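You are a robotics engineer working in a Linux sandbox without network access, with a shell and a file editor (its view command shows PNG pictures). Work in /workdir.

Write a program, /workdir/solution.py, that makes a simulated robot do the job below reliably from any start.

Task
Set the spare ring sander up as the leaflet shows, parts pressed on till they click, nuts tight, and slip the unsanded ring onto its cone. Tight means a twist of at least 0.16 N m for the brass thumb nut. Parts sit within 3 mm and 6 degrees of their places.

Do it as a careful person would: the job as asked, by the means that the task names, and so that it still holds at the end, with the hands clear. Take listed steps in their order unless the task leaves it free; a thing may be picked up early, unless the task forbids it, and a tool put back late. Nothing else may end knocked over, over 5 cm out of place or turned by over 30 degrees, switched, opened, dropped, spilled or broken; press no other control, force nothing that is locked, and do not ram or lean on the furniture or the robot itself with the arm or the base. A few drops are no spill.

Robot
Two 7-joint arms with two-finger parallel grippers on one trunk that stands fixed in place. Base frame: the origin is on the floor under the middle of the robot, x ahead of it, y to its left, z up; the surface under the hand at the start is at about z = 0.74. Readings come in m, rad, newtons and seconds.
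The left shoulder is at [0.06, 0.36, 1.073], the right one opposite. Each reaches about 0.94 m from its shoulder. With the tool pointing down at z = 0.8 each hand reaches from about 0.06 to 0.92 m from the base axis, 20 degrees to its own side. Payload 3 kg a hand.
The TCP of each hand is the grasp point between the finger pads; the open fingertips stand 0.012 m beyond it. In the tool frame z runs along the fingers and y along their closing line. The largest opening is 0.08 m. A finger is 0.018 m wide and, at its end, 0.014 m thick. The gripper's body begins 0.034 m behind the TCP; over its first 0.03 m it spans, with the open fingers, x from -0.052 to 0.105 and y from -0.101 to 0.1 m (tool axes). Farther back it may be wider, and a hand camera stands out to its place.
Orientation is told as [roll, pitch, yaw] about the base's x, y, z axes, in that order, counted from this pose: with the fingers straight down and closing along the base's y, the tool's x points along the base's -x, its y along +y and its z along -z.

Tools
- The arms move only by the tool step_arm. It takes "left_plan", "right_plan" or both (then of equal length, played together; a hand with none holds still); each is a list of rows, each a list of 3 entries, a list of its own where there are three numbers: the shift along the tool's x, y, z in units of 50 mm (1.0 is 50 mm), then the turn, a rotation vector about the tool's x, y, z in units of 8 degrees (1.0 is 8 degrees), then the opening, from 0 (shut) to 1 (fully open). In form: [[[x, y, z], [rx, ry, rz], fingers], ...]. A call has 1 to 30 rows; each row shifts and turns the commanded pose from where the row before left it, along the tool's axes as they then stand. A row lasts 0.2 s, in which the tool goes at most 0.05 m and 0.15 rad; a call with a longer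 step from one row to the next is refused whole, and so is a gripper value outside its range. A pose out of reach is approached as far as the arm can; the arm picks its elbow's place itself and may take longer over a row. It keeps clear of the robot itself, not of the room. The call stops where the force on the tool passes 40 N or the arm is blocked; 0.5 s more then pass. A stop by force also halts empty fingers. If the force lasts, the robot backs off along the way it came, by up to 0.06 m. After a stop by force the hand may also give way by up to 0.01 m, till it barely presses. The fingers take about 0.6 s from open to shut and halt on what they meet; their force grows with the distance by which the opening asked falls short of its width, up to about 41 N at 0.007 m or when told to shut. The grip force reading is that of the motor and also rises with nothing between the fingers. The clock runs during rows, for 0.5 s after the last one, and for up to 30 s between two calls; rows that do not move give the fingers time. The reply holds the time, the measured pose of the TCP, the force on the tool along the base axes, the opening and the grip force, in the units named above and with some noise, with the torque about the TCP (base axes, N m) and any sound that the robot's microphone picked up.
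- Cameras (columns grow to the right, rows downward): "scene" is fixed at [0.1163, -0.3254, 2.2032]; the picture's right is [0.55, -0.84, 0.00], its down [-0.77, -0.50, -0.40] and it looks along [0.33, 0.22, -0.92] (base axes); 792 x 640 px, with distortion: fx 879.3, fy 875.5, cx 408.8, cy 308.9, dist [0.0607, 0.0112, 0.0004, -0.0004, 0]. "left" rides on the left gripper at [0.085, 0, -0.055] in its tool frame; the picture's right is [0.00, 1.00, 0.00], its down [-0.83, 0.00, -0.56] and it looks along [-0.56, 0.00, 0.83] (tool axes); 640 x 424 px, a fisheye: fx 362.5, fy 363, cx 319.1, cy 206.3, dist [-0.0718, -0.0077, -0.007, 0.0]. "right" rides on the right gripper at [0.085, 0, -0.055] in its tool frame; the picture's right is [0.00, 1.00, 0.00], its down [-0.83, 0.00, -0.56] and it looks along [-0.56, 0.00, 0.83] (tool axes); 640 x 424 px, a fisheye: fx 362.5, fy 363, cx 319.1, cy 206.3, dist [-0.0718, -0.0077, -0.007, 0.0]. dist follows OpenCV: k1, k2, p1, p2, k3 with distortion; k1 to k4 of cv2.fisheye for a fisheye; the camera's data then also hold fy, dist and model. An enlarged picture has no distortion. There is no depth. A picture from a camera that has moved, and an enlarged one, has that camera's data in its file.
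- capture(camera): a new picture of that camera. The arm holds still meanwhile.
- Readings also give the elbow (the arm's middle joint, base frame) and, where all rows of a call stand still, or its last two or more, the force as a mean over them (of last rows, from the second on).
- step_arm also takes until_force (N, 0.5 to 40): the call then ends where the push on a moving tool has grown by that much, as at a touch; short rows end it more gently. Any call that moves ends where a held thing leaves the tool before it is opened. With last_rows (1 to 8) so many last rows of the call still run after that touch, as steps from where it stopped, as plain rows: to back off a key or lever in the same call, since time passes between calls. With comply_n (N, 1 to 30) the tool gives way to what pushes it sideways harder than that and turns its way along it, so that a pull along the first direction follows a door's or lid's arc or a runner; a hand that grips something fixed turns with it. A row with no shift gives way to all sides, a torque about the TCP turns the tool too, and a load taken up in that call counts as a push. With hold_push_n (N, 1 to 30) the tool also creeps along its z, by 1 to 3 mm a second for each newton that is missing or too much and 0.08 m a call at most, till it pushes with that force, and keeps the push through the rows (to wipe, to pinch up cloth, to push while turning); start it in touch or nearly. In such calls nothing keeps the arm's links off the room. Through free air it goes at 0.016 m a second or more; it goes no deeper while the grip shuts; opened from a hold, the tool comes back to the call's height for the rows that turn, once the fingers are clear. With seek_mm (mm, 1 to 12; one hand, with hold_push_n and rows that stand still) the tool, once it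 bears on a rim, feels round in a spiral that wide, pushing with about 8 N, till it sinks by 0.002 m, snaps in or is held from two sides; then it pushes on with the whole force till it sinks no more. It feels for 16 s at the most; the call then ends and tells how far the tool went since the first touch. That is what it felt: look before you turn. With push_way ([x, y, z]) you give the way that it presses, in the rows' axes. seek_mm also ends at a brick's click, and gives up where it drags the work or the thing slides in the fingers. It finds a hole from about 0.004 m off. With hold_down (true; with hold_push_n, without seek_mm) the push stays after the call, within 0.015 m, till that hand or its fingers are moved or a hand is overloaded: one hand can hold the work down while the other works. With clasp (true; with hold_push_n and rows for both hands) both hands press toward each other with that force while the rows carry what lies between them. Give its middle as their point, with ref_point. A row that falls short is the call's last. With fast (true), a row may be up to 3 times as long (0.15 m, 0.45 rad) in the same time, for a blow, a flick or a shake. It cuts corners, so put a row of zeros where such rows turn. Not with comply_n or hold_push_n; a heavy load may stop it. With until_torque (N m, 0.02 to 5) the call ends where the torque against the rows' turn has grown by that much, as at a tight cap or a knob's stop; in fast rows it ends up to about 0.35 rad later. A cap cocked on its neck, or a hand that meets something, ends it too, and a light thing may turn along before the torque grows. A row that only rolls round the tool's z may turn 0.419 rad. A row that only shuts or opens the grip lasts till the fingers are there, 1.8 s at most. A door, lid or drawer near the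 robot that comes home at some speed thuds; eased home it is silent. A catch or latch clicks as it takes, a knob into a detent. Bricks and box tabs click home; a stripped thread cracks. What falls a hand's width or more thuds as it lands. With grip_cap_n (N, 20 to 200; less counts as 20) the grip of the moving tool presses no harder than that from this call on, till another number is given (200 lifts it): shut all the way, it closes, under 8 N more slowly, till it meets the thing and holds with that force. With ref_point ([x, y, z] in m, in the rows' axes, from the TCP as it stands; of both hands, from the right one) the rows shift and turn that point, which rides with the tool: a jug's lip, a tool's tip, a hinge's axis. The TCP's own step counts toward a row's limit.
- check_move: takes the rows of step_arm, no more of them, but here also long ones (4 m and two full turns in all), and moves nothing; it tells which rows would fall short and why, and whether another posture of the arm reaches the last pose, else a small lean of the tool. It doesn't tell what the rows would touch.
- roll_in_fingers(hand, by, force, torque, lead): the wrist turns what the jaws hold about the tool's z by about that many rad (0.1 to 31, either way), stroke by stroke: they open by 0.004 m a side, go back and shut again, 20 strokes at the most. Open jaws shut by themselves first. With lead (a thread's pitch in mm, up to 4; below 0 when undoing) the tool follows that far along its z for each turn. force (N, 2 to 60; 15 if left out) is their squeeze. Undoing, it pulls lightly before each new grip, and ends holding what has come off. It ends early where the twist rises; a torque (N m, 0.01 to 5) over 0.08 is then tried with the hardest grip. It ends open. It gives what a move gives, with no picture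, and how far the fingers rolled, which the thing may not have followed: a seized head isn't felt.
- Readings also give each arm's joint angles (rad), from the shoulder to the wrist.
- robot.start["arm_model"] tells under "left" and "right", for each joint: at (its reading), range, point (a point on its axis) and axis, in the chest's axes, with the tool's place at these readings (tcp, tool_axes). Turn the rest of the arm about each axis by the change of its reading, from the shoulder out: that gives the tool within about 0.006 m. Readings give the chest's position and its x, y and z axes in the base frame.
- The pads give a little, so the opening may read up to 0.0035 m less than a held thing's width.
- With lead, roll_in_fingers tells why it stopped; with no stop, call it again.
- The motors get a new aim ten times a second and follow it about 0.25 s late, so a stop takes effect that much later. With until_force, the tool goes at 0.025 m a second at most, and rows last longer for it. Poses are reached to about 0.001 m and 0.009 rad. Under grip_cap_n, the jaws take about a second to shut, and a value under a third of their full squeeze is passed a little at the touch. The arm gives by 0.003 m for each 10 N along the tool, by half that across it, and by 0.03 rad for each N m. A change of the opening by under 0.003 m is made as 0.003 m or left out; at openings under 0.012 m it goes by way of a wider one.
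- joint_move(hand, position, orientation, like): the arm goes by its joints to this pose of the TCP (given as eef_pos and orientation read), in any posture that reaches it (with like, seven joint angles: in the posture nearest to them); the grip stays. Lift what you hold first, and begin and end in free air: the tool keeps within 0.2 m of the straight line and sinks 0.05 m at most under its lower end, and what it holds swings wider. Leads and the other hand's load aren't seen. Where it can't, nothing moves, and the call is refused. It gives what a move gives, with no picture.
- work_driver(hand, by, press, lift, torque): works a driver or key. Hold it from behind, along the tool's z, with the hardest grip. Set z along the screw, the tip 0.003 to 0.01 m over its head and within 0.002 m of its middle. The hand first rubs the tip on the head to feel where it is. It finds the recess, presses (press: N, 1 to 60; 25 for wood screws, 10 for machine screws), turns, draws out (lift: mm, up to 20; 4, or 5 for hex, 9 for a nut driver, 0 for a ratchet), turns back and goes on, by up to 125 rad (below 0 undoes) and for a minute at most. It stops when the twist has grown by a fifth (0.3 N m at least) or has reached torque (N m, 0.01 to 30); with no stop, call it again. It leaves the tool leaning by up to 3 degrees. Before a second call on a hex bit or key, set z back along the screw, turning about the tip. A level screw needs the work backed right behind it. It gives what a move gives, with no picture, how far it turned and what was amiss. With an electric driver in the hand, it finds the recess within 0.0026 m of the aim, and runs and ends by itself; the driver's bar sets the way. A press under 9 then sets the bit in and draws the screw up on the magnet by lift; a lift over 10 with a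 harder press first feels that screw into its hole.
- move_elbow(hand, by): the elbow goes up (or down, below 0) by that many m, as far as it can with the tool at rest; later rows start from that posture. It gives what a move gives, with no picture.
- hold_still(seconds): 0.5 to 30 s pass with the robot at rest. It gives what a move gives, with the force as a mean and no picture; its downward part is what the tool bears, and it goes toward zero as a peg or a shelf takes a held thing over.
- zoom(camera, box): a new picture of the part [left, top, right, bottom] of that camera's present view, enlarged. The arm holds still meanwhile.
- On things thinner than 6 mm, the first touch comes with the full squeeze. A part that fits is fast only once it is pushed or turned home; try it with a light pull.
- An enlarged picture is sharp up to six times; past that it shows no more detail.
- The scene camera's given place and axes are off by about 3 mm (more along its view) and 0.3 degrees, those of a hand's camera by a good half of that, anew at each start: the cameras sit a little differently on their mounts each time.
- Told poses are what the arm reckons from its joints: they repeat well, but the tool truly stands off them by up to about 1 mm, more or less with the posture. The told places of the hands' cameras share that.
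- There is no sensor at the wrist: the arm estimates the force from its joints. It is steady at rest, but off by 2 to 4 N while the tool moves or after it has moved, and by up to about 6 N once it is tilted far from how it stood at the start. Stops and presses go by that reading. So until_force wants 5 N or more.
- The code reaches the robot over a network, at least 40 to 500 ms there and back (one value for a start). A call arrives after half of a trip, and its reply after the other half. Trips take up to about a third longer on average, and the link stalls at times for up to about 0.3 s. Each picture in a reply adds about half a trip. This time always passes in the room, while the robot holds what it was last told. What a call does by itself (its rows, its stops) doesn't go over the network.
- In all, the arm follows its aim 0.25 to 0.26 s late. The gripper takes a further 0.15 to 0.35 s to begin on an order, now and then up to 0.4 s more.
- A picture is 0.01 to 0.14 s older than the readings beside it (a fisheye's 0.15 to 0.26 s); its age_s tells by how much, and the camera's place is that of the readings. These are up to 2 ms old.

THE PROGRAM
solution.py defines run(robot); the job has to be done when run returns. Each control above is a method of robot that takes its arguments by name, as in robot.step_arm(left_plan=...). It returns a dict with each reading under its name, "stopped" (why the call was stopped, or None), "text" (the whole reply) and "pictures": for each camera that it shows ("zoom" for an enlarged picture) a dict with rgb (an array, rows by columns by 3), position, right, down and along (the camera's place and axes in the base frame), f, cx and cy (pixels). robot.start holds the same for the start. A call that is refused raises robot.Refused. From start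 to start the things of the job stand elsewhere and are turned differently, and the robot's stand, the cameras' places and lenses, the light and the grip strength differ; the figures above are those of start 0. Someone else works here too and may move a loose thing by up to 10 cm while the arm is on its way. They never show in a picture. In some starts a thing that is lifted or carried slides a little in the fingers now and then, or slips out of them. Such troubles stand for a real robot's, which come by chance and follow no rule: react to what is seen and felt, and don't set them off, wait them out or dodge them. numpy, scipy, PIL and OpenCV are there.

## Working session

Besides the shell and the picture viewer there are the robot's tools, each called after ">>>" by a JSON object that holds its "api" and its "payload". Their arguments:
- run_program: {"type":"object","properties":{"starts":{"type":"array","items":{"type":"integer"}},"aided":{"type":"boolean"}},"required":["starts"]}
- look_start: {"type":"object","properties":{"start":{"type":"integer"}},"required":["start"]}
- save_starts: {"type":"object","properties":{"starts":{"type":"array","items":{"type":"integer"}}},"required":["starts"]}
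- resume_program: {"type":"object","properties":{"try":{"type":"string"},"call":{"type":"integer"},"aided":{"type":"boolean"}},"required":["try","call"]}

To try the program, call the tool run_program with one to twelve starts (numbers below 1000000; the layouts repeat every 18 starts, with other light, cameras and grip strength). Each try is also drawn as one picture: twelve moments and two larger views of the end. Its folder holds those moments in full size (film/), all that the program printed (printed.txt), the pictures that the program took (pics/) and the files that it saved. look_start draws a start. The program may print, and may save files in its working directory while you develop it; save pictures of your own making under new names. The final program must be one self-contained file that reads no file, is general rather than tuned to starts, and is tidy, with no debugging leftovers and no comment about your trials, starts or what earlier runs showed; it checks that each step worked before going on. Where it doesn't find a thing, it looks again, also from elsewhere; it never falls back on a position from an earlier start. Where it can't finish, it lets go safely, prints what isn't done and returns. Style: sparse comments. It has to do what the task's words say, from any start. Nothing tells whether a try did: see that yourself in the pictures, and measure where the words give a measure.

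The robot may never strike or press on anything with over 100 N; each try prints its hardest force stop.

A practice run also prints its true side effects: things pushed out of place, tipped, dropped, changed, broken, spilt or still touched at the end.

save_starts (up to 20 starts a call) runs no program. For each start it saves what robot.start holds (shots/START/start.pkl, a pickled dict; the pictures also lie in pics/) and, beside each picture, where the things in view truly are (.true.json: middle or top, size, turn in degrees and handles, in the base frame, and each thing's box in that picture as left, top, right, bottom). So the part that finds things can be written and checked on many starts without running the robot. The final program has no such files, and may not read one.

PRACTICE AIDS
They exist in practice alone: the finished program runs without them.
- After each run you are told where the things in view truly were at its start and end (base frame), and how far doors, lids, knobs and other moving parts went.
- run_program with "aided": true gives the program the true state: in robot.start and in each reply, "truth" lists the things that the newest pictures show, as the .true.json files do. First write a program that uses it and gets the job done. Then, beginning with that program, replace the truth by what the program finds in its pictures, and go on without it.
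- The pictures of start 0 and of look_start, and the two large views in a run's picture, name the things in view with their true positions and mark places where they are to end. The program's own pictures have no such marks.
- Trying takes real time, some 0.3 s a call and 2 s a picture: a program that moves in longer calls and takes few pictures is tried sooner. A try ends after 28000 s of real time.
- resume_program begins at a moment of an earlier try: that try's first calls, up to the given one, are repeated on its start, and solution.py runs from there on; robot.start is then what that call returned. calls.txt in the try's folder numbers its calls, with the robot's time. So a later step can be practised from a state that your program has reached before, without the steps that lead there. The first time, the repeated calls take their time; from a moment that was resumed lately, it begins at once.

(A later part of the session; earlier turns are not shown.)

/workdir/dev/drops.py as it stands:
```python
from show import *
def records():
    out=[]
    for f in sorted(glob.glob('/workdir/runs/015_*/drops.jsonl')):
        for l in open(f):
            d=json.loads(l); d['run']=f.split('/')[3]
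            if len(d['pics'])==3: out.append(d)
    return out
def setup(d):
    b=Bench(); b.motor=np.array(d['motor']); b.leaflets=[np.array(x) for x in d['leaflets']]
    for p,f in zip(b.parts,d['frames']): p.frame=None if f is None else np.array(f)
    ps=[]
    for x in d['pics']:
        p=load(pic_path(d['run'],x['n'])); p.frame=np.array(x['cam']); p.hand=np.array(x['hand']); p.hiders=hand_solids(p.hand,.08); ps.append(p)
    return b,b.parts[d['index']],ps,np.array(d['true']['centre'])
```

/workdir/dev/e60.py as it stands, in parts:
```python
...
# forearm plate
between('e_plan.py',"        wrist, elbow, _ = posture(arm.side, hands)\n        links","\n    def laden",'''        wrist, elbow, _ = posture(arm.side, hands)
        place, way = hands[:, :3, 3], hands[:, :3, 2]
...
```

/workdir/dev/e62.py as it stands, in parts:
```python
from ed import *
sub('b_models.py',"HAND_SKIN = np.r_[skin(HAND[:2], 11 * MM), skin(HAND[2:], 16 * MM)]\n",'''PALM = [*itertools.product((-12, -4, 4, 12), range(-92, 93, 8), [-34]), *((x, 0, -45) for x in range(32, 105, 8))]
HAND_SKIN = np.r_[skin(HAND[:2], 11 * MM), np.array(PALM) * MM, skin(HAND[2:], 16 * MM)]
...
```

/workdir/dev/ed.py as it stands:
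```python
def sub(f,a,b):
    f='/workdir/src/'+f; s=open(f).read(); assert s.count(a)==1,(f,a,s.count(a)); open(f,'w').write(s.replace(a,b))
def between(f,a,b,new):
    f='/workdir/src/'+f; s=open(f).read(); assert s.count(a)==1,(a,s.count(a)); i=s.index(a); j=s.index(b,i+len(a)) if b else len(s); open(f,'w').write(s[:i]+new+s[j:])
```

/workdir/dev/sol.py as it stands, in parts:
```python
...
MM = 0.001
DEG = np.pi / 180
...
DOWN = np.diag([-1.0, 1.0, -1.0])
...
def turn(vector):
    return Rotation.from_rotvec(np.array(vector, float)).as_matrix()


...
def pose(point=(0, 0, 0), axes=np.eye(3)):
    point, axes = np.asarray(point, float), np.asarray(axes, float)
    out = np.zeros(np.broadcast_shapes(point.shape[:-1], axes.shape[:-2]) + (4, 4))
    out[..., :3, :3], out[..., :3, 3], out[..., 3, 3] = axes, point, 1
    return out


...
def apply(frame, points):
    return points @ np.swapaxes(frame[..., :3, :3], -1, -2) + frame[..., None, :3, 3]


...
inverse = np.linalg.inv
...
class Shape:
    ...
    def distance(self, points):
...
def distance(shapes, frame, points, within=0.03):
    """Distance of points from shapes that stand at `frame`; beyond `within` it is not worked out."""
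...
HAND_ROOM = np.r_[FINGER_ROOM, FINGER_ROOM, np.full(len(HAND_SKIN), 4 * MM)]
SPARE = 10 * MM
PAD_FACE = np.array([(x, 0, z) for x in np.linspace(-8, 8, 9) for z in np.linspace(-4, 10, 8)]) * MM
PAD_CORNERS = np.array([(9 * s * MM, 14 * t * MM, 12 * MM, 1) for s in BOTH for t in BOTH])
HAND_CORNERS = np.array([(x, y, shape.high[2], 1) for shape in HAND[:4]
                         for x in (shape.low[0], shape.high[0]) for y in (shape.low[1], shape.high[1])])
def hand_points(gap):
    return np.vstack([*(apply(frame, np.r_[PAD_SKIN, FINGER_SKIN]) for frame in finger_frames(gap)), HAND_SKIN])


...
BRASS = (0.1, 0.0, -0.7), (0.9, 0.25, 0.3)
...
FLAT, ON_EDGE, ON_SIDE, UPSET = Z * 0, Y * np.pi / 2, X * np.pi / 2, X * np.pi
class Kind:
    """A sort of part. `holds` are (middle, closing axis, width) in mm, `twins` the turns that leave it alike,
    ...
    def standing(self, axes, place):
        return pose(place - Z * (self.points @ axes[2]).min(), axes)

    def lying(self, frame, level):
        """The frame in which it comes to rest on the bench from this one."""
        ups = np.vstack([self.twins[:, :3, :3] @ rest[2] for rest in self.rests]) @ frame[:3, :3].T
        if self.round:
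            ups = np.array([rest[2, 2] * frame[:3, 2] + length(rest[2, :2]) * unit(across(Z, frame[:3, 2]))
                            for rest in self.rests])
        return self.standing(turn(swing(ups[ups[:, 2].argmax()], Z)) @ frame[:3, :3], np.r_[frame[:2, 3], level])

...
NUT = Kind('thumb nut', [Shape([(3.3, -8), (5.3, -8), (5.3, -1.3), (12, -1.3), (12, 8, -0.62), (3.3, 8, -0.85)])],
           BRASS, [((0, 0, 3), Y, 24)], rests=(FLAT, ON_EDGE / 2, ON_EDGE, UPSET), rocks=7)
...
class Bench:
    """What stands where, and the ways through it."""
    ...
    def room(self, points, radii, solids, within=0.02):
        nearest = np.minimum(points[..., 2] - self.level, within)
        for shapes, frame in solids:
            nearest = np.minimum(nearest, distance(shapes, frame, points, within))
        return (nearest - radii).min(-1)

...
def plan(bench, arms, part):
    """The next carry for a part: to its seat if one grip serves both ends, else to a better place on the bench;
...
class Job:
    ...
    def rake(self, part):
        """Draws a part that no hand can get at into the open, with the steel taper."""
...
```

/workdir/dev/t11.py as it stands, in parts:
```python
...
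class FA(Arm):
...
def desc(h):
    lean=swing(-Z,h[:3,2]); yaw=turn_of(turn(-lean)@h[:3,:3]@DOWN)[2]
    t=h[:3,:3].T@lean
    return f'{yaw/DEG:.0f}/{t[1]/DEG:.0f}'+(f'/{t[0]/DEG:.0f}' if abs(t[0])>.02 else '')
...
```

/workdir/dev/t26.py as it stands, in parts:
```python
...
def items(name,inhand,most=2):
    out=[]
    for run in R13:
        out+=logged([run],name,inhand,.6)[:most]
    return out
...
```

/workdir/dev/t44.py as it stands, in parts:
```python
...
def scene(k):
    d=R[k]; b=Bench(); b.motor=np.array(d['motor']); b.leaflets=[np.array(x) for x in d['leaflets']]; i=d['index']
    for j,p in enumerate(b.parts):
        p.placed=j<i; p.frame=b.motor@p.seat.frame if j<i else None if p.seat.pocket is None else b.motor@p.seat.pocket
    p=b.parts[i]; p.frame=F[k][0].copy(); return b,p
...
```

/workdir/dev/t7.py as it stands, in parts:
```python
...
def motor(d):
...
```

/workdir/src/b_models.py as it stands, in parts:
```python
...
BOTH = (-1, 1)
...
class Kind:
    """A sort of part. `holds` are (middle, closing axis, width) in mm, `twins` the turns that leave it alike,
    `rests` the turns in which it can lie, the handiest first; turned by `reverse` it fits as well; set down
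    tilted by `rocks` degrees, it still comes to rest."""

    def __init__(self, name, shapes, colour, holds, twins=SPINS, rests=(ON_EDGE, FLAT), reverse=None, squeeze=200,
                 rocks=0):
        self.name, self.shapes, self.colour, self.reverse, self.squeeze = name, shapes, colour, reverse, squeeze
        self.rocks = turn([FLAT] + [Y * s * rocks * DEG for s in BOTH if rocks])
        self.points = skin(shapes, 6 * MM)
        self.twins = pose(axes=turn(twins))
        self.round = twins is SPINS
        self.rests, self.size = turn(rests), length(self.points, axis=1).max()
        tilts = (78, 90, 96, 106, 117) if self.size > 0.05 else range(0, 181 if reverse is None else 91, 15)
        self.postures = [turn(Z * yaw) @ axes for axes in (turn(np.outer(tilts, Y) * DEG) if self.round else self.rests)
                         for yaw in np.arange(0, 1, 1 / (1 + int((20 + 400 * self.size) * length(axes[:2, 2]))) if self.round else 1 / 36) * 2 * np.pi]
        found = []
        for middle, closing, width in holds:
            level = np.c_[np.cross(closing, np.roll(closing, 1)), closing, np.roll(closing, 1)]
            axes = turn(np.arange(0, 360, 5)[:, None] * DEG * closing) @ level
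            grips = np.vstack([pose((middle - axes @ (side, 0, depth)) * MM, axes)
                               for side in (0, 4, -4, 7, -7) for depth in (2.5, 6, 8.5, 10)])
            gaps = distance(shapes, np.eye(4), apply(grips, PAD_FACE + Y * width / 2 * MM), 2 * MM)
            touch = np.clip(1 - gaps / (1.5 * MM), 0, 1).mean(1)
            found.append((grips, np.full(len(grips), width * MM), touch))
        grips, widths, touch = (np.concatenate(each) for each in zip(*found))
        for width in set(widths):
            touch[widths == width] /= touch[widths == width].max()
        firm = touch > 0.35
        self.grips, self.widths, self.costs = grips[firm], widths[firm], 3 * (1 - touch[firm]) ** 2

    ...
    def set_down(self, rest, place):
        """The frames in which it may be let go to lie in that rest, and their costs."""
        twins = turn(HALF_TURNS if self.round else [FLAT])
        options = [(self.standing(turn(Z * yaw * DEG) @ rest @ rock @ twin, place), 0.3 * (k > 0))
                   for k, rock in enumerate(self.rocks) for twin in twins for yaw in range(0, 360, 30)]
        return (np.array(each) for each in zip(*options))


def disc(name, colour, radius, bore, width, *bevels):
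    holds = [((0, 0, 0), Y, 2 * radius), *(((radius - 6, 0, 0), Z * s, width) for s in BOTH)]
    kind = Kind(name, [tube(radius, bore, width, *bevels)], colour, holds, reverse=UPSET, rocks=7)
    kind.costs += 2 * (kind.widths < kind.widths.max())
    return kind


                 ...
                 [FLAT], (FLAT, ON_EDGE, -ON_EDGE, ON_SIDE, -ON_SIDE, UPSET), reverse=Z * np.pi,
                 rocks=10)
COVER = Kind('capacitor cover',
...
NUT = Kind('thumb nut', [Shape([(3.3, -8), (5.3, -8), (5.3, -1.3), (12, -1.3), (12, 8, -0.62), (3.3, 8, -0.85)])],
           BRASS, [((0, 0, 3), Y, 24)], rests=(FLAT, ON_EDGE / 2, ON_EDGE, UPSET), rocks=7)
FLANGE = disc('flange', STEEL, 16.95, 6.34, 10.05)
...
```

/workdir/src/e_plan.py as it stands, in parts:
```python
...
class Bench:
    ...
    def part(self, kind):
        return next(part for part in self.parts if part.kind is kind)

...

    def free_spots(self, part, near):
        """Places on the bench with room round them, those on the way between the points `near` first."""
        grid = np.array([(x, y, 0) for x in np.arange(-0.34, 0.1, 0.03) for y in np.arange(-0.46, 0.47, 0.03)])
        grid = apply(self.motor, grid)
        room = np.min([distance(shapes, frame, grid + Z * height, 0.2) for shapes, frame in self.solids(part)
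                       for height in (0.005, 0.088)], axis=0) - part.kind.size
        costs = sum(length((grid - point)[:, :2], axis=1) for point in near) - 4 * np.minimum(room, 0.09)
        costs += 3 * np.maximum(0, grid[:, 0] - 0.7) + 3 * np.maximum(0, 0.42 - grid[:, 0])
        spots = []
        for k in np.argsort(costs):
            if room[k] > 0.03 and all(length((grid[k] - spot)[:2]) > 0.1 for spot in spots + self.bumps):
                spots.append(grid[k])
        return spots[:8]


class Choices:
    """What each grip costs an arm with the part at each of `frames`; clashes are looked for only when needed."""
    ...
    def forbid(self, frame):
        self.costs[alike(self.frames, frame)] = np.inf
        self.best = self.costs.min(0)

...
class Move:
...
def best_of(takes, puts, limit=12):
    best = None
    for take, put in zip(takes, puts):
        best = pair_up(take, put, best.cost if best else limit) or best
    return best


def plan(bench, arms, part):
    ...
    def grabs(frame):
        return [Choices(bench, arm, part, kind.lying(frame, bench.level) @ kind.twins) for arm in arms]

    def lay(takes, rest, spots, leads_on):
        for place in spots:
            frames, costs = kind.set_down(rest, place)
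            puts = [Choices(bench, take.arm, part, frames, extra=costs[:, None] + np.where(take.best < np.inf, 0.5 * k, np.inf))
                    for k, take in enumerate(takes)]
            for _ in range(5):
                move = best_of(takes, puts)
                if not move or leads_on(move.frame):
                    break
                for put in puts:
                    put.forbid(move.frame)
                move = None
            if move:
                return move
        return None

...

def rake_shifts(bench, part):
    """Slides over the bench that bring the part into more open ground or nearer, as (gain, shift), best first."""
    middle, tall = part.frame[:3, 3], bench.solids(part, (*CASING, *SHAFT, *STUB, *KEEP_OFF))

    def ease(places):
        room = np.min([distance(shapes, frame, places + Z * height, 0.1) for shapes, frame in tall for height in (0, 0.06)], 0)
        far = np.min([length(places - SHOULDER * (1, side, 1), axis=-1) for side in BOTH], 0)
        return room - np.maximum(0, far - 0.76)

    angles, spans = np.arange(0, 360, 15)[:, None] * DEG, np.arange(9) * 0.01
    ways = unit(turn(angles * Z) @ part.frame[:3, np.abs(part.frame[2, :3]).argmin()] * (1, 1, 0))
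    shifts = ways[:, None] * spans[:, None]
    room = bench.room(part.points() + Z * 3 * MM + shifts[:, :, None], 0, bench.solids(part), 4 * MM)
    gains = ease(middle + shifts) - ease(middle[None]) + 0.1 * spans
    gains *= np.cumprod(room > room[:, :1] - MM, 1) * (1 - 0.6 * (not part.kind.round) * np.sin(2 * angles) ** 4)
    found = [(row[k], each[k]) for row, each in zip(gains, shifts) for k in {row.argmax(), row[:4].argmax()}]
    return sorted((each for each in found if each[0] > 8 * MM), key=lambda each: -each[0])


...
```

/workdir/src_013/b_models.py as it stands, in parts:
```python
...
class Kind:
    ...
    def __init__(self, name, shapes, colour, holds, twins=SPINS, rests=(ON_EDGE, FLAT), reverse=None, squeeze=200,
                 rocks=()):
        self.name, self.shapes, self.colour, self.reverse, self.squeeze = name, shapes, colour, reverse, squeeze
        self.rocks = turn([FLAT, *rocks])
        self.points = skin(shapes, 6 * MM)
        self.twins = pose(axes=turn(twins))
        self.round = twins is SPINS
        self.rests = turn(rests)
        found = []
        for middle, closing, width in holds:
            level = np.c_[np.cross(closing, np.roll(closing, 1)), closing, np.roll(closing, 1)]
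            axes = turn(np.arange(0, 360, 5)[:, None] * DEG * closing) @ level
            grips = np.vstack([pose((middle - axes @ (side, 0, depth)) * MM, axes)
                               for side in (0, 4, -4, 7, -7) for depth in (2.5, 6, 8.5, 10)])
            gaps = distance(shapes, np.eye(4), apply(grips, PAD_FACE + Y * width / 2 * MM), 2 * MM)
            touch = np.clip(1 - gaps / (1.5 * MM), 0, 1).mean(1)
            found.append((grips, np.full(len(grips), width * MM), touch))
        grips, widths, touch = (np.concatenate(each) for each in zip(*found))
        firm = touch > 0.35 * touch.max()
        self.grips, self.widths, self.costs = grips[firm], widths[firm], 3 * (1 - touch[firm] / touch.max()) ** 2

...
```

```bash
cd /workdir; cat src/a_core.py
```

```text
"""Sets the spare ring sander up as its leaflet shows and slips the unsanded ring onto the cone."""
import itertools
from contextlib import suppress

import cv2
import numpy as np
from scipy.spatial.transform import Rotation

MM = 0.001
DEG = np.pi / 180
X, Y, Z = np.eye(3)
DOWN = np.diag([-1.0, 1.0, -1.0])
RANDOM = np.random.default_rng(0)


# ---------------------------------------------------------------- poses

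def turn(vector):
    return Rotation.from_rotvec(np.array(vector, float)).as_matrix()


def turn_of(matrix):
    return Rotation.from_matrix(np.array(matrix[..., :3, :3])).as_rotvec()


def pose(point=(0, 0, 0), axes=np.eye(3)):
    point, axes = np.asarray(point, float), np.asarray(axes, float)
    out = np.zeros(np.broadcast_shapes(point.shape[:-1], axes.shape[:-2]) + (4, 4))
    out[..., :3, :3], out[..., :3, 3], out[..., 3, 3] = axes, point, 1
    return out


def shifted(frame, by):
    return pose(by) @ frame


def nudge(six):
    return pose(six[:3], turn(six[3:6]))


def apply(frame, points):
    return points @ np.swapaxes(frame[..., :3, :3], -1, -2) + frame[..., None, :3, 3]


def unit(vector):
    return vector / (np.linalg.norm(vector, axis=-1, keepdims=True) + 1e-12)


def across(vector, way):
    return vector - way * (vector * way).sum(-1, keepdims=True)


def swing(start, end):
    """The shortest rotation vector that takes one direction to another."""
    axis = np.cross(start, end)
    return unit(axis) * np.arctan2(np.linalg.norm(axis, axis=-1), (start * end).sum(-1))[..., None]


inverse = np.linalg.inv
length = np.linalg.norm


# ---------------------------------------------------------------- shapes

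class Shape:
    """A profile of (radius, height) corners, anticlockwise, swept round a core rectangle; all in mm.

    With no core it is a turned part. A corner's third number rounds it or, below 0, bevels it."""

    def __init__(self, corners, core=(0, 0), at=(0, 0, 0), axes=np.eye(3), seen=True):
        profile, self.sharp = [], []
        for k, (*corner, ease) in enumerate((*corner, 0)[:3] for corner in corners):
            back, on = (unit(np.subtract(corners[j][:2], corner)) for j in (k - 1, (k + 1) % len(corners)))
            for angle in np.linspace(0, np.pi / 2, 5 if ease > 0 else 2 if ease else 1):
                profile.append(corner + abs(ease) * (back * (1 - np.sin(angle)) + on * (1 - np.cos(angle))))
                self.sharp.append(ease <= 0)
        self.profile, self.core = np.array(profile) * MM, np.array(core) * MM
        self.frame, self.seen = pose(np.array(at) * MM, axes), seen
        self.inner = self.profile[:, 0] <= -self.core.min()
        radius, (low, high) = self.profile[:, 0].max(), np.sort(self.profile[:, 1])[[0, -1]]
        middle = apply(self.frame, np.array([[0, 0, (low + high) / 2]]))[0]
        half = np.abs(axes) @ np.r_[self.core + radius, (high - low) / 2]
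        self.low, self.high = middle - half, middle + half

    def distance(self, points):
        local = (points - self.frame[:3, 3]) @ self.frame[:3, :3]
        off = np.abs(local[..., :2]) - self.core
        radius = np.hypot(*np.moveaxis(np.maximum(off, 0), -1, 0)) + np.minimum(off.max(-1), 0)
        height = local[..., 2]
        nearest, inside = np.full(height.shape, np.inf), np.zeros(height.shape, bool)
        for k, (r, h) in enumerate(self.profile):
            if self.inner[k] and self.inner[k - 1]:
                continue
            dr, dh = self.profile[k - 1] - (r, h)
            a, b = radius - r, height - h
            along = np.clip((a * dr + b * dh) / (dr * dr + dh * dh), 0, 1)
            nearest = np.minimum(nearest, (a - along * dr) ** 2 + (b - along * dh) ** 2)
            if dh:
                inside ^= ((b >= 0) != (b >= dh)) & (a < b * dr / dh)
        return np.where(inside, -1, 1) * np.sqrt(nearest)

    def outline(self, radius, step):
        """Points of the core's rim and their outward normals, about `step` apart at that radius."""
        bases, normals = [], []
        corners = self.core * [(1, 1), (-1, 1), (-1, -1), (1, -1)]
        for k in range(4):
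            count = int(np.ceil(max(radius, 0) * np.pi / 2 / step))
            angle = (k + (np.arange(count) + 0.5) / max(count, 1)) * np.pi / 2
            side = corners[(k + 1) % 4] - corners[k]
            share = (np.arange(n := int(np.ceil(length(side) / step))) + 0.5) / max(n, 1)
            angle = np.r_[angle, np.full(n, (k + 1) * np.pi / 2)]
            bases.append(corners[k] + np.r_[np.zeros(count), share][:, None] * side)
            normals.append(np.c_[np.cos(angle), np.sin(angle)])
        return np.vstack(bases), np.vstack(normals)

    def skin(self, step):
        points = []
        for k in range(len(self.profile)):
            if not (self.inner[k] and self.inner[k - 1]):
                count = int(np.ceil(length(self.profile[k] - self.profile[k - 1]) / step))
                for radius, height in np.linspace(self.profile[k], self.profile[k - 1], count, endpoint=False):
                    if radius >= 0 and radius + self.core.max() > 0:
                        bases, normals = self.outline(radius, step)
                        points.append(np.c_[bases + radius * normals, np.full(len(bases), height)])
        return apply(self.frame, np.vstack(points))

    def edges(self, eye, step):
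        """Points and tangents of the creases, and of the contours seen from `eye`."""
        eye = (eye - self.frame[:3, 3]) @ self.frame[:3, :3]

        def facing(k, bases, normals):
            (r0, h0), (r1, h1) = self.profile[k - 1], self.profile[k % len(self.profile)]
            return (h1 - h0) * ((normals * (bases - eye[:2])).sum(1) + r0) - (r1 - r0) * (h0 - eye[2])

        found = []
        fine_bases, fine_normals = self.outline(0.02, 0.0012)
        for k in np.flatnonzero(~self.inner):
            (r0, h0), (r1, h1) = self.profile[k - 1], self.profile[k]
            bases, normals = self.outline(r1, step)
            keep = self.sharp[k] | (facing(k, bases, normals) * facing(k + 1, bases, normals) < 0)
            level = np.ones(keep.sum())
            found.append((np.c_[(bases + r1 * normals)[keep], h1 * level],
                          np.c_[normals[keep, ::-1] * (-1, 1), 0 * level]))
            if not self.inner[k - 1]:
                side = facing(k, fine_bases, fine_normals)
                for i in np.flatnonzero(side * np.roll(side, 1) < 0):
                    share = side[i] / (side[i] - side[i - 1])
                    normal = unit(fine_normals[i] + share * (fine_normals[i - 1] - fine_normals[i]))
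                    found.append(line(np.r_[fine_bases[i] + r0 * normal, h0],
                                      np.r_[fine_bases[i] + r1 * normal, h1], step))
        points, tangents = (np.vstack(each) for each in zip(*found))
        return apply(self.frame, points), tangents @ self.frame[:3, :3].T


class Lines:
    """Edges, as chains of points in mm, of something whose body is not modelled."""
    seen, low, high = True, np.full(3, np.inf), np.full(3, -np.inf)

    def __init__(self, *chains):
        self.chains = [np.array(chain, float) * MM for chain in chains]

    def skin(self, step):
        return np.zeros((0, 3))

    def edges(self, eye, step):
        found = [line(*ends, step) for chain in self.chains for ends in zip(chain, chain[1:])]
        return tuple(np.vstack(each) for each in zip(*found))


def line(start, end, step):
    count = max(1, round(length(end - start) / step))
    share = (np.arange(count)[:, None] + 0.5) / count
    return start + share * (end - start), np.tile(unit(end - start), (count, 1))


def block(one, other, corner=0.0, top=0.0, bottom=0.0, **more):
    x, y, z = np.abs(np.subtract(one, other)) / 2
    return Shape([(-x - y, -z), (corner, -z, bottom), (corner, z, top), (-x - y, z)],
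                 (x - corner, y - corner), np.add(one, other) / 2, **more)


def tube(radius, bore, width, bevel=0.6, bore_bevel=0.8):
    half = width / 2
    return Shape([(bore, -half, -bore_bevel), (radius, -half, -bevel), (radius, half, -bevel), (bore, half, -bore_bevel)])


def circle(middle, radius):
    return [np.add(middle, (radius * np.cos(angle), radius * np.sin(angle), 0)) for angle in np.arange(21) * 18 * DEG]


def patch(place, level, radius):
    return np.vstack([circle((*place[:2], level), radius * share)[::3] for share in (0.2, 0.6, 1)])


def skin(shapes, step):
    return np.vstack([shape.skin(step) for shape in shapes])


def distance(shapes, frame, points, within=0.03):
    """Distance of points from shapes that stand at `frame`; beyond `within` it is not worked out."""
    local = (points.reshape(-1, 3) - frame[:3, 3]) @ frame[:3, :3]
    out = np.full(len(local), within)
    low, high = local.min(0, initial=np.inf) - within, local.max(0, initial=-np.inf) + within
    for shape in shapes:
        if (shape.low < high).all() and (shape.high > low).all():
            near = ((local > shape.low - within) & (local < shape.high + within)).all(1)
            if near.any():
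                out[near] = np.minimum(out[near], shape.distance(local[near]))
    return out.reshape(points.shape[:-1])
```

```bash
cd /workdir/dev; export OMP_NUM_THREADS=1 OPENBLAS_NUM_THREADS=1; cat > t56.py <<'E'
from t44 import *
def chain(k,n=4):
    b,p=scene(k); arms=[FA(1),FA(-1)]; s=f'{k} {p.kind.name} {np.round((p.frame-b.motor)[:3,3]*1000)} up{np.round(p.frame[2,:3],2)} F{b.motor[:2,3]}'
    for _ in range(n):
        t0=time.time(); m=plan(b,arms,p)
        if not m:
            try: s+='\n  '+t11.rake(b,arms,p,0); continue
            except Trouble as e: s+=f'\n  {e}'; break
        a=m.arm; arms.sort(key=lambda x:x is not a); p.frame=m.frame if m.seated else p.kind.lying(m.frame,b.level)
        s+=f'\n  {a.name} {desc(m.source[0])}>{desc(m.target[0])} w{m.width*1000:.0f} c{m.cost:.1f} to {np.round((p.frame-b.motor)[:3,3]*1000)} let go at {np.arccos(m.frame[2,2])/DEG:.0f} up{np.round(p.frame[2,:3],2)} {time.time()-t0:.0f}s'
        if m.seated: s+=' SEATED'; break
    return s
if __name__=='__main__':
    with Pool(2) as p: print('\n'.join(p.map(chain,[int(a) for a in sys.argv[1:]],1)))
E
time timeout 570 python t56.py 68 30 47 3 36
```

```text
68 capacitor [-38. 143.  14.] up[-0.01  0.03 -1.  ] F[0.79 0.  ]
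   RAKE L90/35 58/-5/4s50c16@[-82. 166.]v1.0
  L -27/2>-30/-0 w26 c0.0 to [-70. 140.  16.] let go at 180 up[ 0.  0. -1.] 16s
  L -30/-0>-30/-0 w26 c0.0 to [-70. 140.  16.] let go at 180 up[ 0.  0. -1.] 12s
  L -30/-0>-30/-0 w26 c0.0 to [-70. 140.  16.] let go at 180 up[ 0.  0. -1.] 12s
30 thumb nut [20. 73. 11.] up[-1. -0. -0.] F[0.74 0.  ]
   RAKE L90/35 25/-6/35s57c7@[-44. 121.]v1.0
  R 143/50>-180/43 w24 c3.1 to [-69. 140.  12.] let go at 97 up[ 1.  0. -0.] 4s
  R -180/25>-180/25 w24 c0.9 to [-69. 140.  12.] let go at 90 up[1. 0. 0.] 6s
  R -180/25>-180/25 w24 c0.9 to [-69. 140.  12.] let go at 90 up[1. 0. 0.] 6s
47 thumb nut [-109.   13.    8.] up[-0. -0. -1.] F[0.79 0.1 ]
  R -0/-20>-150/-13 w24 c2.4 to [-310.   -9.    8.] let go at 173 up[ 0.  0. -1.] 8s
  R -150/0>180/0 w24 c0.8 to [-310.   -9.    8.] let go at 180 up[ 0.  0. -1.] 38s
  R 180/0>180/0 w24 c0.8 to [-310.   -9.    8.] let go at 180 up[ 0.  0. -1.] 34s
  R 180/0>180/0 w24 c0.8 to [-310.   -9.    8.] let go at 180 up[ 0.  0. -1.] 33s
3 flange [-93. 179.   5.] up[-0.07 -0.01  1.  ] F[0.79 0.  ]
  L -26/-4>-30/-0 w34 c1.0 to [-70. 170.   5.] let go at 0 up[0. 0. 1.] 18s
  L -30/-0>-30/-0 w34 c0.7 to [-70. 170.   5.] let go at 0 up[0. 0. 1.] 13s
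  L -30/-0>-30/-0 w34 c0.7 to [-70. 170.   5.] let go at 0 up[0. 0. 1.] 12s
  L -30/-0>-30/-0 w34 c0.7 to [-70. 170.   5.] let go at 0 up[0. 0. 1.] 13s
36 thumb nut [103. 208.  12.] up[-1.   -0.03 -0.  ] F[0.74 0.  ]
  L -171/20/2>-150/-25 w24 c0.6 to [-40. 290.   9.] let go at 45 up[-0.71  0.    0.71] 2s
  L 30/-5>-150/40 w24 c0.7 to [ -0. -36. 218.] let go at nan up[0. 0. 1.] 0s SEATED/workdir/dev/t56.py:10: RuntimeWarning: invalid value encountered in arccos
  s+=f'\n  {a.name} {desc(m.source[0])}>{desc(m.target[0])} w{m.width*1000:.0f} c{m.cost:.1f} to {np.round((p.frame-b.motor)[:3,3]*1000)} let go at {np.arccos(m.frame[2,2])/DEG:.0f} up{np.round(p.frame[2,:3],2)} {time.time()-t0:.0f}s'

real	2m36.617s
user	4m30.298s
sys	0m1.957s
```

```bash
cd /workdir/dev; export OMP_NUM_THREADS=1 OPENBLAS_NUM_THREADS=1; cat > t57.py <<'E'
from t44 import *
shape=NUT.shapes
def span(kind,axes,lift=0):
    fr=kind.standing(axes,Z*lift); out={}
    hands=fr@kind.grips
    low=np.minimum((hands[:,2]@HAND_CORNERS.T).min(1)-5*MM,(hands[:,2]@PAD_CORNERS.T).min(1)-MM)
    b=Bench(); b.motor=pose(); b.leaflets=None
    for g in np.flatnonzero(low>0):
        if b.room(apply(hands[g],hand_points(kind.widths[g]+SPARE)),HAND_ROOM,[(kind.shapes,fr)],6*MM)>0:
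            h=hands[g]; t=np.degrees(np.arctan2(h[2,0],-h[2,2])); out.setdefault(round(kind.widths[g]*1000),[]).append((round(t),round(kind.costs[g],1)))
    return {w:(min(v),max(v)) for w,v in out.items()}
K=Kind('n',shape,BRASS,[((0,0,3),Y,24),((0,0,-5),Y,10.6)],rests=(FLAT,ON_EDGE/2,ON_EDGE,UPSET))
for a in (0,45,76,90,104,166,180):
    print(a,span(K,turn(Y*a*DEG)),span(K,turn(Y*a*DEG),.005))
E
python t57.py
```

```text
0 {24: ((-30, np.float64(0.5)), (50, np.float64(0.8)))} {24: ((-30, np.float64(0.0)), (55, np.float64(0.8)))}
45 {24: ((-30, np.float64(0.5)), (50, np.float64(0.9)))} {24: ((-30, np.float64(0.0)), (55, np.float64(0.9)))}
76 {24: ((-29, np.float64(0.0)), (51, np.float64(1.0)))} {24: ((-34, np.float64(1.0)), (56, np.float64(1.0)))}
90 {24: ((-30, np.float64(0.2)), (50, np.float64(1.0)))} {24: ((-30, np.float64(0.0)), (55, np.float64(1.0)))}
104 {24: ((-31, np.float64(0.5)), (54, np.float64(1.0)))} {24: ((-31, np.float64(0.0)), (59, np.float64(1.0)))}
166 {24: ((-29, np.float64(0.9)), (46, np.float64(0.9)))} {24: ((-29, np.float64(0.0)), (51, np.float64(0.9)))}
180 {24: ((-25, np.float64(0.5)), (45, np.float64(0.8)))} {24: ((-30, np.float64(0.9)), (50, np.float64(0.9)))}
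```

```bash
cd /workdir/dev; export OMP_NUM_THREADS=1 OPENBLAS_NUM_THREADS=1; python - <<'E'
from ed import *
sub('b_models.py','''    tilted by `rocks` degrees, it still comes to rest."""''','''    tilted by any of `rocks` degrees, it still comes to rest."""''')
sub('b_models.py','''                 rocks=0):''','''                 rocks=()):''')
sub('b_models.py','''        self.rocks = turn([FLAT] + [Y * s * rocks * DEG for s in BOTH if rocks])''','''        self.rocks = [0, *(s * rock for rock in rocks for s in BOTH)]''')
sub('b_models.py','''        options = [(self.standing(turn(Z * yaw * DEG) @ rest @ rock @ twin, place), 0.3 * (k > 0))
                   for k, rock in enumerate(self.rocks) for twin in twins for yaw in range(0, 360, 30)]''','''        options = [(self.standing(turn(Z * yaw * DEG) @ rest @ turn(Y * rock * DEG) @ twin, place), 0.035 * abs(rock))
                   for rock in self.rocks for twin in twins for yaw in range(0, 360, 30)]''')
sub('b_models.py','reverse=UPSET, rocks=7)','reverse=UPSET, rocks=[7])')
sub('b_models.py','rocks=10)','rocks=[10])')
sub('b_models.py','UPSET), rocks=7)','UPSET), rocks=(7, 15))')
sub('e_plan.py','''    def free_spots(self, part, near):
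        """Places on the bench with room round them, those on the way between the points `near` first."""''','''    def free_spots(self, part, near, detour=4):
        """Places on the bench with room round them, those on the way between the points `near` first; more room
        is worth `detour` times as much way."""''')
sub('e_plan.py',"for point in near) - 4 * np.minimum(room, 0.09)","for point in near) - detour * np.minimum(room, 0.09)")
between('e_plan.py',"    def lay(takes, rest, spots, leads_on):","\n\n\ndef rake_shifts",'''    def lay(takes, rest, spots, leads_on=lambda frame: True):
        for place in spots:
            frames, costs = kind.set_down(rest, place)
            puts = [Choices(bench, take.arm, part, frames, extra=costs[:, None] + np.where(take.best < np.inf, 0.5 * k, np.inf))
                    for k, take in enumerate(takes)]
            for _ in range(5):
                move = best_of(takes, puts)
                if not move or leads_on(move.frame):
                    break
                for put in puts:
                    put.forbid(move.frame)
                move = None
            if move:
                return move
        return None

    def advance(takes, spots):
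        """A carry to the seat or into a handier rest than the present one."""
        move = best_of(takes, fits)
        for rest in kind.rests[:present]:
            move = move or lay(takes, rest, spots)
        return move

    takes = [Choices(bench, arm, part, part.frame @ kind.twins) for arm in arms]
    move = best_of(takes, fits)
    if move or not best_of(takes, takes, 20):
        return move
    spots, handiest = bench.free_spots(part, [part.frame[:3, 3], goals[0, :3, 3]]), kind.rests[0]
    move = lay(takes, handiest, spots, lambda frame: best_of(grabs(frame), fits, 3))
    for rest in kind.rests[1:]:
        move = move or lay(takes, rest, spots, lambda frame: lay(grabs(frame), handiest, spots[:3]))
    present = np.argmax([(kind.twins[:, :3, :3] @ rest[2] @ part.frame[2, :3]).max() for rest in kind.rests])
    spots = bench.free_spots(part, [part.frame[:3, 3]], 25)
    return (move or advance(takes, spots)
            or lay(takes, kind.rests[present], spots, lambda frame: advance(grabs(frame), spots[:3])))''')
E
sed -i 's/def chain(k,n=4)/def chain(k,n=6)/; s/np.arccos(m.frame\[2,2\])/np.arccos(np.clip(m.frame[2,2],-1,1))/' t56.py; time timeout 570 python t56.py 68 30 47 3 58
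```

```text
68 capacitor [-38. 143.  14.] up[-0.01  0.03 -1.  ] F[0.79 0.  ]
   RAKE L90/35 58/-5/4s50c16@[-82. 166.]v1.0
  L -27/-8>180/-10 w26 c0.1 to [-340.  170.   16.] let go at 180 up[ 0.  0. -1.] 12s
  L -90/50>-150/-30 w40 c1.9 to [-340.  170.   13.] let go at 100 up[-1. -0. -0.] 0s
  L -150/50>-150/-30 w40 c3.1 to [-340.  170.   16.] let go at 10 up[-0. -0.  1.] 5s
  L -60/20>90/20 w26 c1.6 to [  0.   0. 178.] let go at 0 up[0. 0. 1.] 5s SEATED
30 thumb nut [20. 73. 11.] up[-1. -0. -0.] F[0.74 0.  ]
   RAKE L90/35 25/-6/35s57c7@[-44. 121.]v1.0
  R 143/50>30/35 w24 c3.0 to [-310.   81.   12.] let go at 105 up[ 1.  0. -0.] 1s
  L -150/30>-120/-60 w24 c2.7 to [  0.  36. 218.] let go at 0 up[0. 0. 1.] 0s SEATED
47 thumb nut [-109.   13.    8.] up[-0. -0. -1.] F[0.79 0.1 ]
   RAKE L90/35 -126/-25/-11s31c3@[-109.   93.]v1.6 -80/-32/-6s23c7@[-79. 145.]v1.0 -170/-26s29c7@[-79. 225.]v1.0 -164/-28s27c16@[-44. 286.]v1.0 stuck
  no rake
3 flange [-93. 179.   5.] up[-0.07 -0.01  1.  ] F[0.79 0.  ]
  L -26/1>-60/12 w34 c1.1 to [-340.  170.    5.] let go at 7 up[-0.  0.  1.] 16s
  L -60/45>-90/-45 w34 c3.8 to [  0. 116.  88.] let go at 90 up[1. 0. 0.] 2s SEATED
58 thumb nut [-122.  151.    7.] up[-0.01 -0.05 -1.  ] F[0.79 0.1 ]
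   RAKE L90/35 -132/-27s28c1@[-83. 221.]v1.0 -112/-27s28c16@[-43. 291.]v1.0 stuck
  no rake
real	3m6.331s
user	5m14.802s
sys	0m1.723s
```

```bash
cd /workdir/dev; export OMP_NUM_THREADS=1 OPENBLAS_NUM_THREADS=1; cat > t57.py <<'E'
from t44 import *
shape=NUT.shapes
b=Bench(); b.motor=pose(); b.leaflets=None
def ok(kind,axes,lift=0):
    fr=kind.standing(axes,Z*lift)
    hands=fr@kind.grips
    low=np.minimum((hands[:,2]@HAND_CORNERS.T).min(1)-5*MM,(hands[:,2]@PAD_CORNERS.T).min(1)-MM)
    out=np.zeros(len(hands),bool)
    for g in np.flatnonzero(low>0):
        out[g]=b.room(apply(hands[g],hand_points(kind.widths[g]+SPARE)),HAND_ROOM,[(kind.shapes,fr)],6*MM)>0
    return out,np.degrees(np.arctan2(hands[:,2,0],-hands[:,2,2]))
for holds in ([((0,0,3),Y,24)],[((0,0,0),Y,24)],[((0,0,-6),Y,10.6)],[((0,0,-8),Y,10.6)],[((0,0,-10),Y,10.6)]):
  K=Kind('n',shape,BRASS,holds,rests=(FLAT,ON_EDGE/2,ON_EDGE,UPSET))
  o0,t0=ok(K,turn(Y*np.pi)); print(holds,len(K.grips),o0.sum())
  for lift in (0,.002,.004):
    s=''
    for a in (115,110,105,100,90):
        best=[]
        for sg in (1,-1):
            o,t=ok(K,turn(Y*sg*a*DEG),lift)
            best+=[(round(float(K.costs[g]),1),round(t0[g]),round(t[g])) for g in np.flatnonzero(o&o0)]
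        s+=f' {a}:{len(best)} {min(best) if best else ""}'
    print('  ',lift,s)
E
python t57.py
```

```text
[((0, 0, 3), array([0., 1., 0.]), 24)] 1440 54
   0  115:6 (0.5, -25, 40) 110:3 (0.5, -25, 45) 105:0  100:0  90:0 
   0.002  115:8 (0.5, -25, 40) 110:4 (0.5, -25, 45) 105:0  100:0  90:0 
   0.004  115:11 (0.5, -25, 40) 110:6 (0.5, -25, 45) 105:2 (0.5, -25, 50) 100:0  90:0 
[((0, 0, 0), array([0., 1., 0.]), 24)] 1253 58
   0  115:10 (0.9, -25, 40) 110:5 (0.9, -25, 45) 105:1 (0.9, -25, 50) 100:0  90:0 
   0.002  115:11 (0.9, -25, 40) 110:5 (0.9, -25, 45) 105:1 (0.9, -25, 50) 100:0  90:0 
   0.004  115:15 (0.9, -25, 40) 110:9 (0.9, -25, 45) 105:3 (0.9, -25, 50) 100:0  90:0 
[((0, 0, -6), array([0., 1., 0.]), 10.6)] 815 0
   0  115:0  110:0  105:0  100:0  90:0 
   0.002  115:0  110:0  105:0  100:0  90:0 
   0.004  115:0  110:0  105:0  100:0  90:0 
[((0, 0, -8), array([0., 1., 0.]), 10.6)] 622 0
   0  115:0  110:0  105:0  100:0  90:0 
   0.002  115:0  110:0  105:0  100:0  90:0 
   0.004  115:0  110:0  105:0  100:0  90:0 
[((0, 0, -10), array([0., 1., 0.]), 10.6)] 489 0
   0  115:0  110:0  105:0  100:0  90:0 
   0.002  115:0  110:0  105:0  100:0  90:0 
   0.004  115:0  110:0  105:0  100:0  90:0 
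```

```bash
cd /workdir/dev; export OMP_NUM_THREADS=1 OPENBLAS_NUM_THREADS=1; cat > t58.py <<'E'
from t44 import *
# finest flip for the nut: grip = (tilt at pick, tcp x, tcp height) with the nut upside down
fr=NUT.standing(turn(Y*np.pi),0*Z); res=[]
def low(h): return np.minimum((h[...,2,:]@HAND_CORNERS.T).min(-1)-5*MM,(h[...,2,:]@PAD_CORNERS.T).min(-1)-MM)
G=[(t,x,z) for t in np.arange(-35,60,2.5) for x in np.arange(-14,14.1,1) for z in np.arange(10,26,1)]
H=np.array([pose((x*MM,0,z*MM),DOWN@turn(Y*t*DEG)) for t,x,z in G]); k=low(H)>0; H=H[k]; G=np.array(G)[k]
grips=inverse(fr)@H
gaps=distance(NUT.shapes,np.eye(4),apply(grips,PAD_FACE+Y*12*MM),2*MM); touch=np.clip(1-gaps/(1.5*MM),0,1).mean(1)
ref=np.clip(1-distance(NUT.shapes,np.eye(4),apply(NUT.grips,PAD_FACE+Y*12*MM),2*MM)/(1.5*MM),0,1).mean(1).max(); touch/=ref
for a in (110,107,105,102,100,97):
    s=''
    for sg in (1,-1):
        ok=low(NUT.standing(turn(Y*sg*a*DEG),0*Z)@grips)>0
        if ok.any(): j=np.flatnonzero(ok)[touch[ok].argmax()]; s+=f' | n{(ok&(touch>.35)).sum()} touch {touch[j]:.2f} {G[j]}'
    print(a,s)
E
python t58.py; cd ../runs/026_start56; ls; grep -n "slipped" -B12 log.txt | head -30 | cut -c1-170
```

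```text
110  | n46 touch 0.57 [42.5  1.  16. ] | n42 touch 0.57 [-27.5   0.   16. ]
107  | n26 touch 0.56 [45.  2. 16.] | n23 touch 0.55 [-27.5  -1.   16. ]
105  | n14 touch 0.56 [47.5  2.  16. ] | n13 touch 0.55 [-27.5  -1.   16. ]
102  | n0 touch 0.27 [50.  2. 19.] | n1 touch 0.37 [-27.5  -5.   16. ]
100  | n0 touch 0.12 [50.  7. 19.] | n0 touch 0.22 [-27.5  -8.   16. ]
97  | n0 touch 0.02 [52.5  8.  22. ] | n0 touch 0.06 [-27.5 -12.   16. ]
calls.log
calls.txt
film.png
fits.jsonl
log.txt
printed.txt
solution.py
state1432.pkl
state677.pkl
221-650 approach left 1.46 side [0.38 -0.19 0.00] of 10 F [-1.40 0.20 4.30] False
222-650 fit capacitor cover [221] share 0.76 moved [0.22 -0.26 0.11] [0.42 -0.28 -0.03 0.00 -0.00 -0.00] at [786.8 100.9 923.3] 179.9
223-650 in 0.27 clicks 0
224-654 fit capacitor cover [224] share 0.88 moved [0.86 -0.95 -0.18] [-0.35 0.16 -0.11 0.01 0.00 -0.00] at [786.5 101.4 923.3] 179.8
225-654 proud 0.12 fast False
226-654 == carry thumb nut left -150/-0 > -150/-0 True 0.00
227-661 fit STUDS [226 228] share 0.69 moved [-0.13 -0.12 0.87] [0.00 0.00 0.17 0.00 0.00 0.00] at [787.1 101.2 741.2] 0.23
228-666 fit thumb nut [230] share 0.97 moved [0.29 -0.48 -0.07] [0.00 0.00 0.00 -0.00 -0.00 -0.00] at [648.1 494.4 748.5] -0.27
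229-670 approach left -0.25 side [0.73 0.47 -0.01] of 10 F [-0.30 0.80 1.30] False
230-673 gripped 22.7 for 24.0
231-677 HEARD [heard: thud]
232-677 STOPPED stopped in row 9 (left hand): the held thing left the tool; the commanded pose is now the measured one
233:677 TROUBLE thumb nut it slipped out of the fingers
--
370-1366 == carry thumb nut left 0/0 > -90/0 False 0.79
371-1384 fit thumb nut [469] share 0.88 moved [-0.98 0.63 -0.12] [0.00 0.00 0.02 -0.00 -0.00 -0.00] at [715.9 331.9 748.2] 0.00
372-1388 approach left 0.34 side [0.15 0.43 0.00] of 10 F [0.30 0.40 0.40] False
373-1391 gripped 22.4 for 24.0
374-1397 fit thumb nut [476] share 0.79 moved [0.29 -0.30 -0.20] [-0.20 -1.63 0.05 -0.00 0.00 -0.00] at [716.8 331.3 808.9] -1.58
375-1400 approach left -0.36 side [0.10 0.11 0.00] of 10 F [-0.70 0.20 0.40] False
376-1403 approach left 0.84 side [0.20 -0.09 -0.00] of 6 F [-0.10 -0.70 2.60] False
377-1406 == carry thumb nut left 0/-0 > -90/0 False 0.79
378-1424 fit thumb nut [482] share 0.88 moved [-1.78 -0.18 -0.15] [0.00 0.00 0.03 -0.00 -0.01 -0.00] at [715.4 331.0 748.1] 0.00
379-1428 approach left -0.13 side [-0.14 0.04 -0.00] of 10 F [-0.60 0.60 0.90] False
380-1431 gripped 22.4 for 24.0
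381-1432 STOPPED stopped in row 4 (left hand): the held thing left the tool; the commanded pose is now the measured one
382:1432 TROUBLE thumb nut it slipped out of the fingers
```

```bash
cd /workdir/dev; export OMP_NUM_THREADS=1 OPENBLAS_NUM_THREADS=1; python - <<'E'
from ed import *
sub('b_models.py',"BRASS, [((0, 0, 3), Y, 24)], rests","BRASS, [((0, 0, 3), Y, 24), ((0, 0, 0), Y, 24)], rests")
E
python -c "import tool"; time timeout 570 python t56.py 47 58 30 36 46 84
```

```text
47 thumb nut [-109.   13.    8.] up[-0. -0. -1.] F[0.79 0.1 ]
  R -0/-25>-60/50 w24 c4.6 to [-310.   -9.   12.] let go at 105 up[ 1.  0. -0.] 1s
  R 120/45>-0/-45 w24 c1.9 to [ -0. -36. 218.] let go at 0 up[0. 0. 1.] 0s SEATED
58 thumb nut [-122.  151.    7.] up[-0.01 -0.05 -1.  ] F[0.79 0.1 ]
  L 0/4/3>0/12 w24 c1.8 to [-340.  140.    8.] let go at 173 up[ 0. -0. -1.] 6s
  L -165/-25>-120/50 w24 c4.1 to [-340.  140.   12.] let go at 105 up[ 1.  0. -0.] 13s
  L 60/45>-75/-45 w24 c1.9 to [ -0.  36. 218.] let go at 0 up[0. 0. 1.] 0s SEATED
30 thumb nut [20. 73. 11.] up[-1. -0. -0.] F[0.74 0.  ]
   RAKE L90/35 25/-6/35s57c7@[-44. 121.]v1.0
  R 143/50>30/35 w24 c3.0 to [-310.   81.   12.] let go at 105 up[ 1.  0. -0.] 2s
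  L -150/30>-105/-60 w24 c2.6 to [  0.  36. 218.] let go at 0 up[0. 0. 1.] 0s SEATED
36 thumb nut [103. 208.  12.] up[-1.   -0.03 -0.  ] F[0.74 0.  ]
  L -171/20/2>-150/-25 w24 c0.6 to [-40. 290.   9.] let go at 45 up[-0.71  0.    0.71] 4s
  L 30/-5>-150/40 w24 c0.7 to [ -0. -36. 218.] let go at 0 up[0. 0. 1.] 0s SEATED
46 thumb nut [-10. 114.   9.] up[-0.7  -0.11  0.71] F[0.79 0.1 ]
   RAKE L90/35 52/-4/10s52c4@[-80. 154.]v1.0
  L -31/10/6>-75/-35 w24 c0.8 to [  0.  36. 218.] let go at 0 up[0. 0. 1.] 1s SEATED
84 thumb nut [ 72. 121.   7.] up[-0.  0.  1.] F[0.74 0.05]
   RAKE L90/35 -43/-34/10s23c3@[ -5. 142.]v1.2 56/-11/5s44c12@[-85. 142.]v1.0
  L -30/5>-150/5 w24 c0.0 to [  0.  36. 218.] let go at 0 up[0. 0. 1.] 1s SEATED
real	0m48.636s
user	1m24.306s
sys	0m0.837s
```

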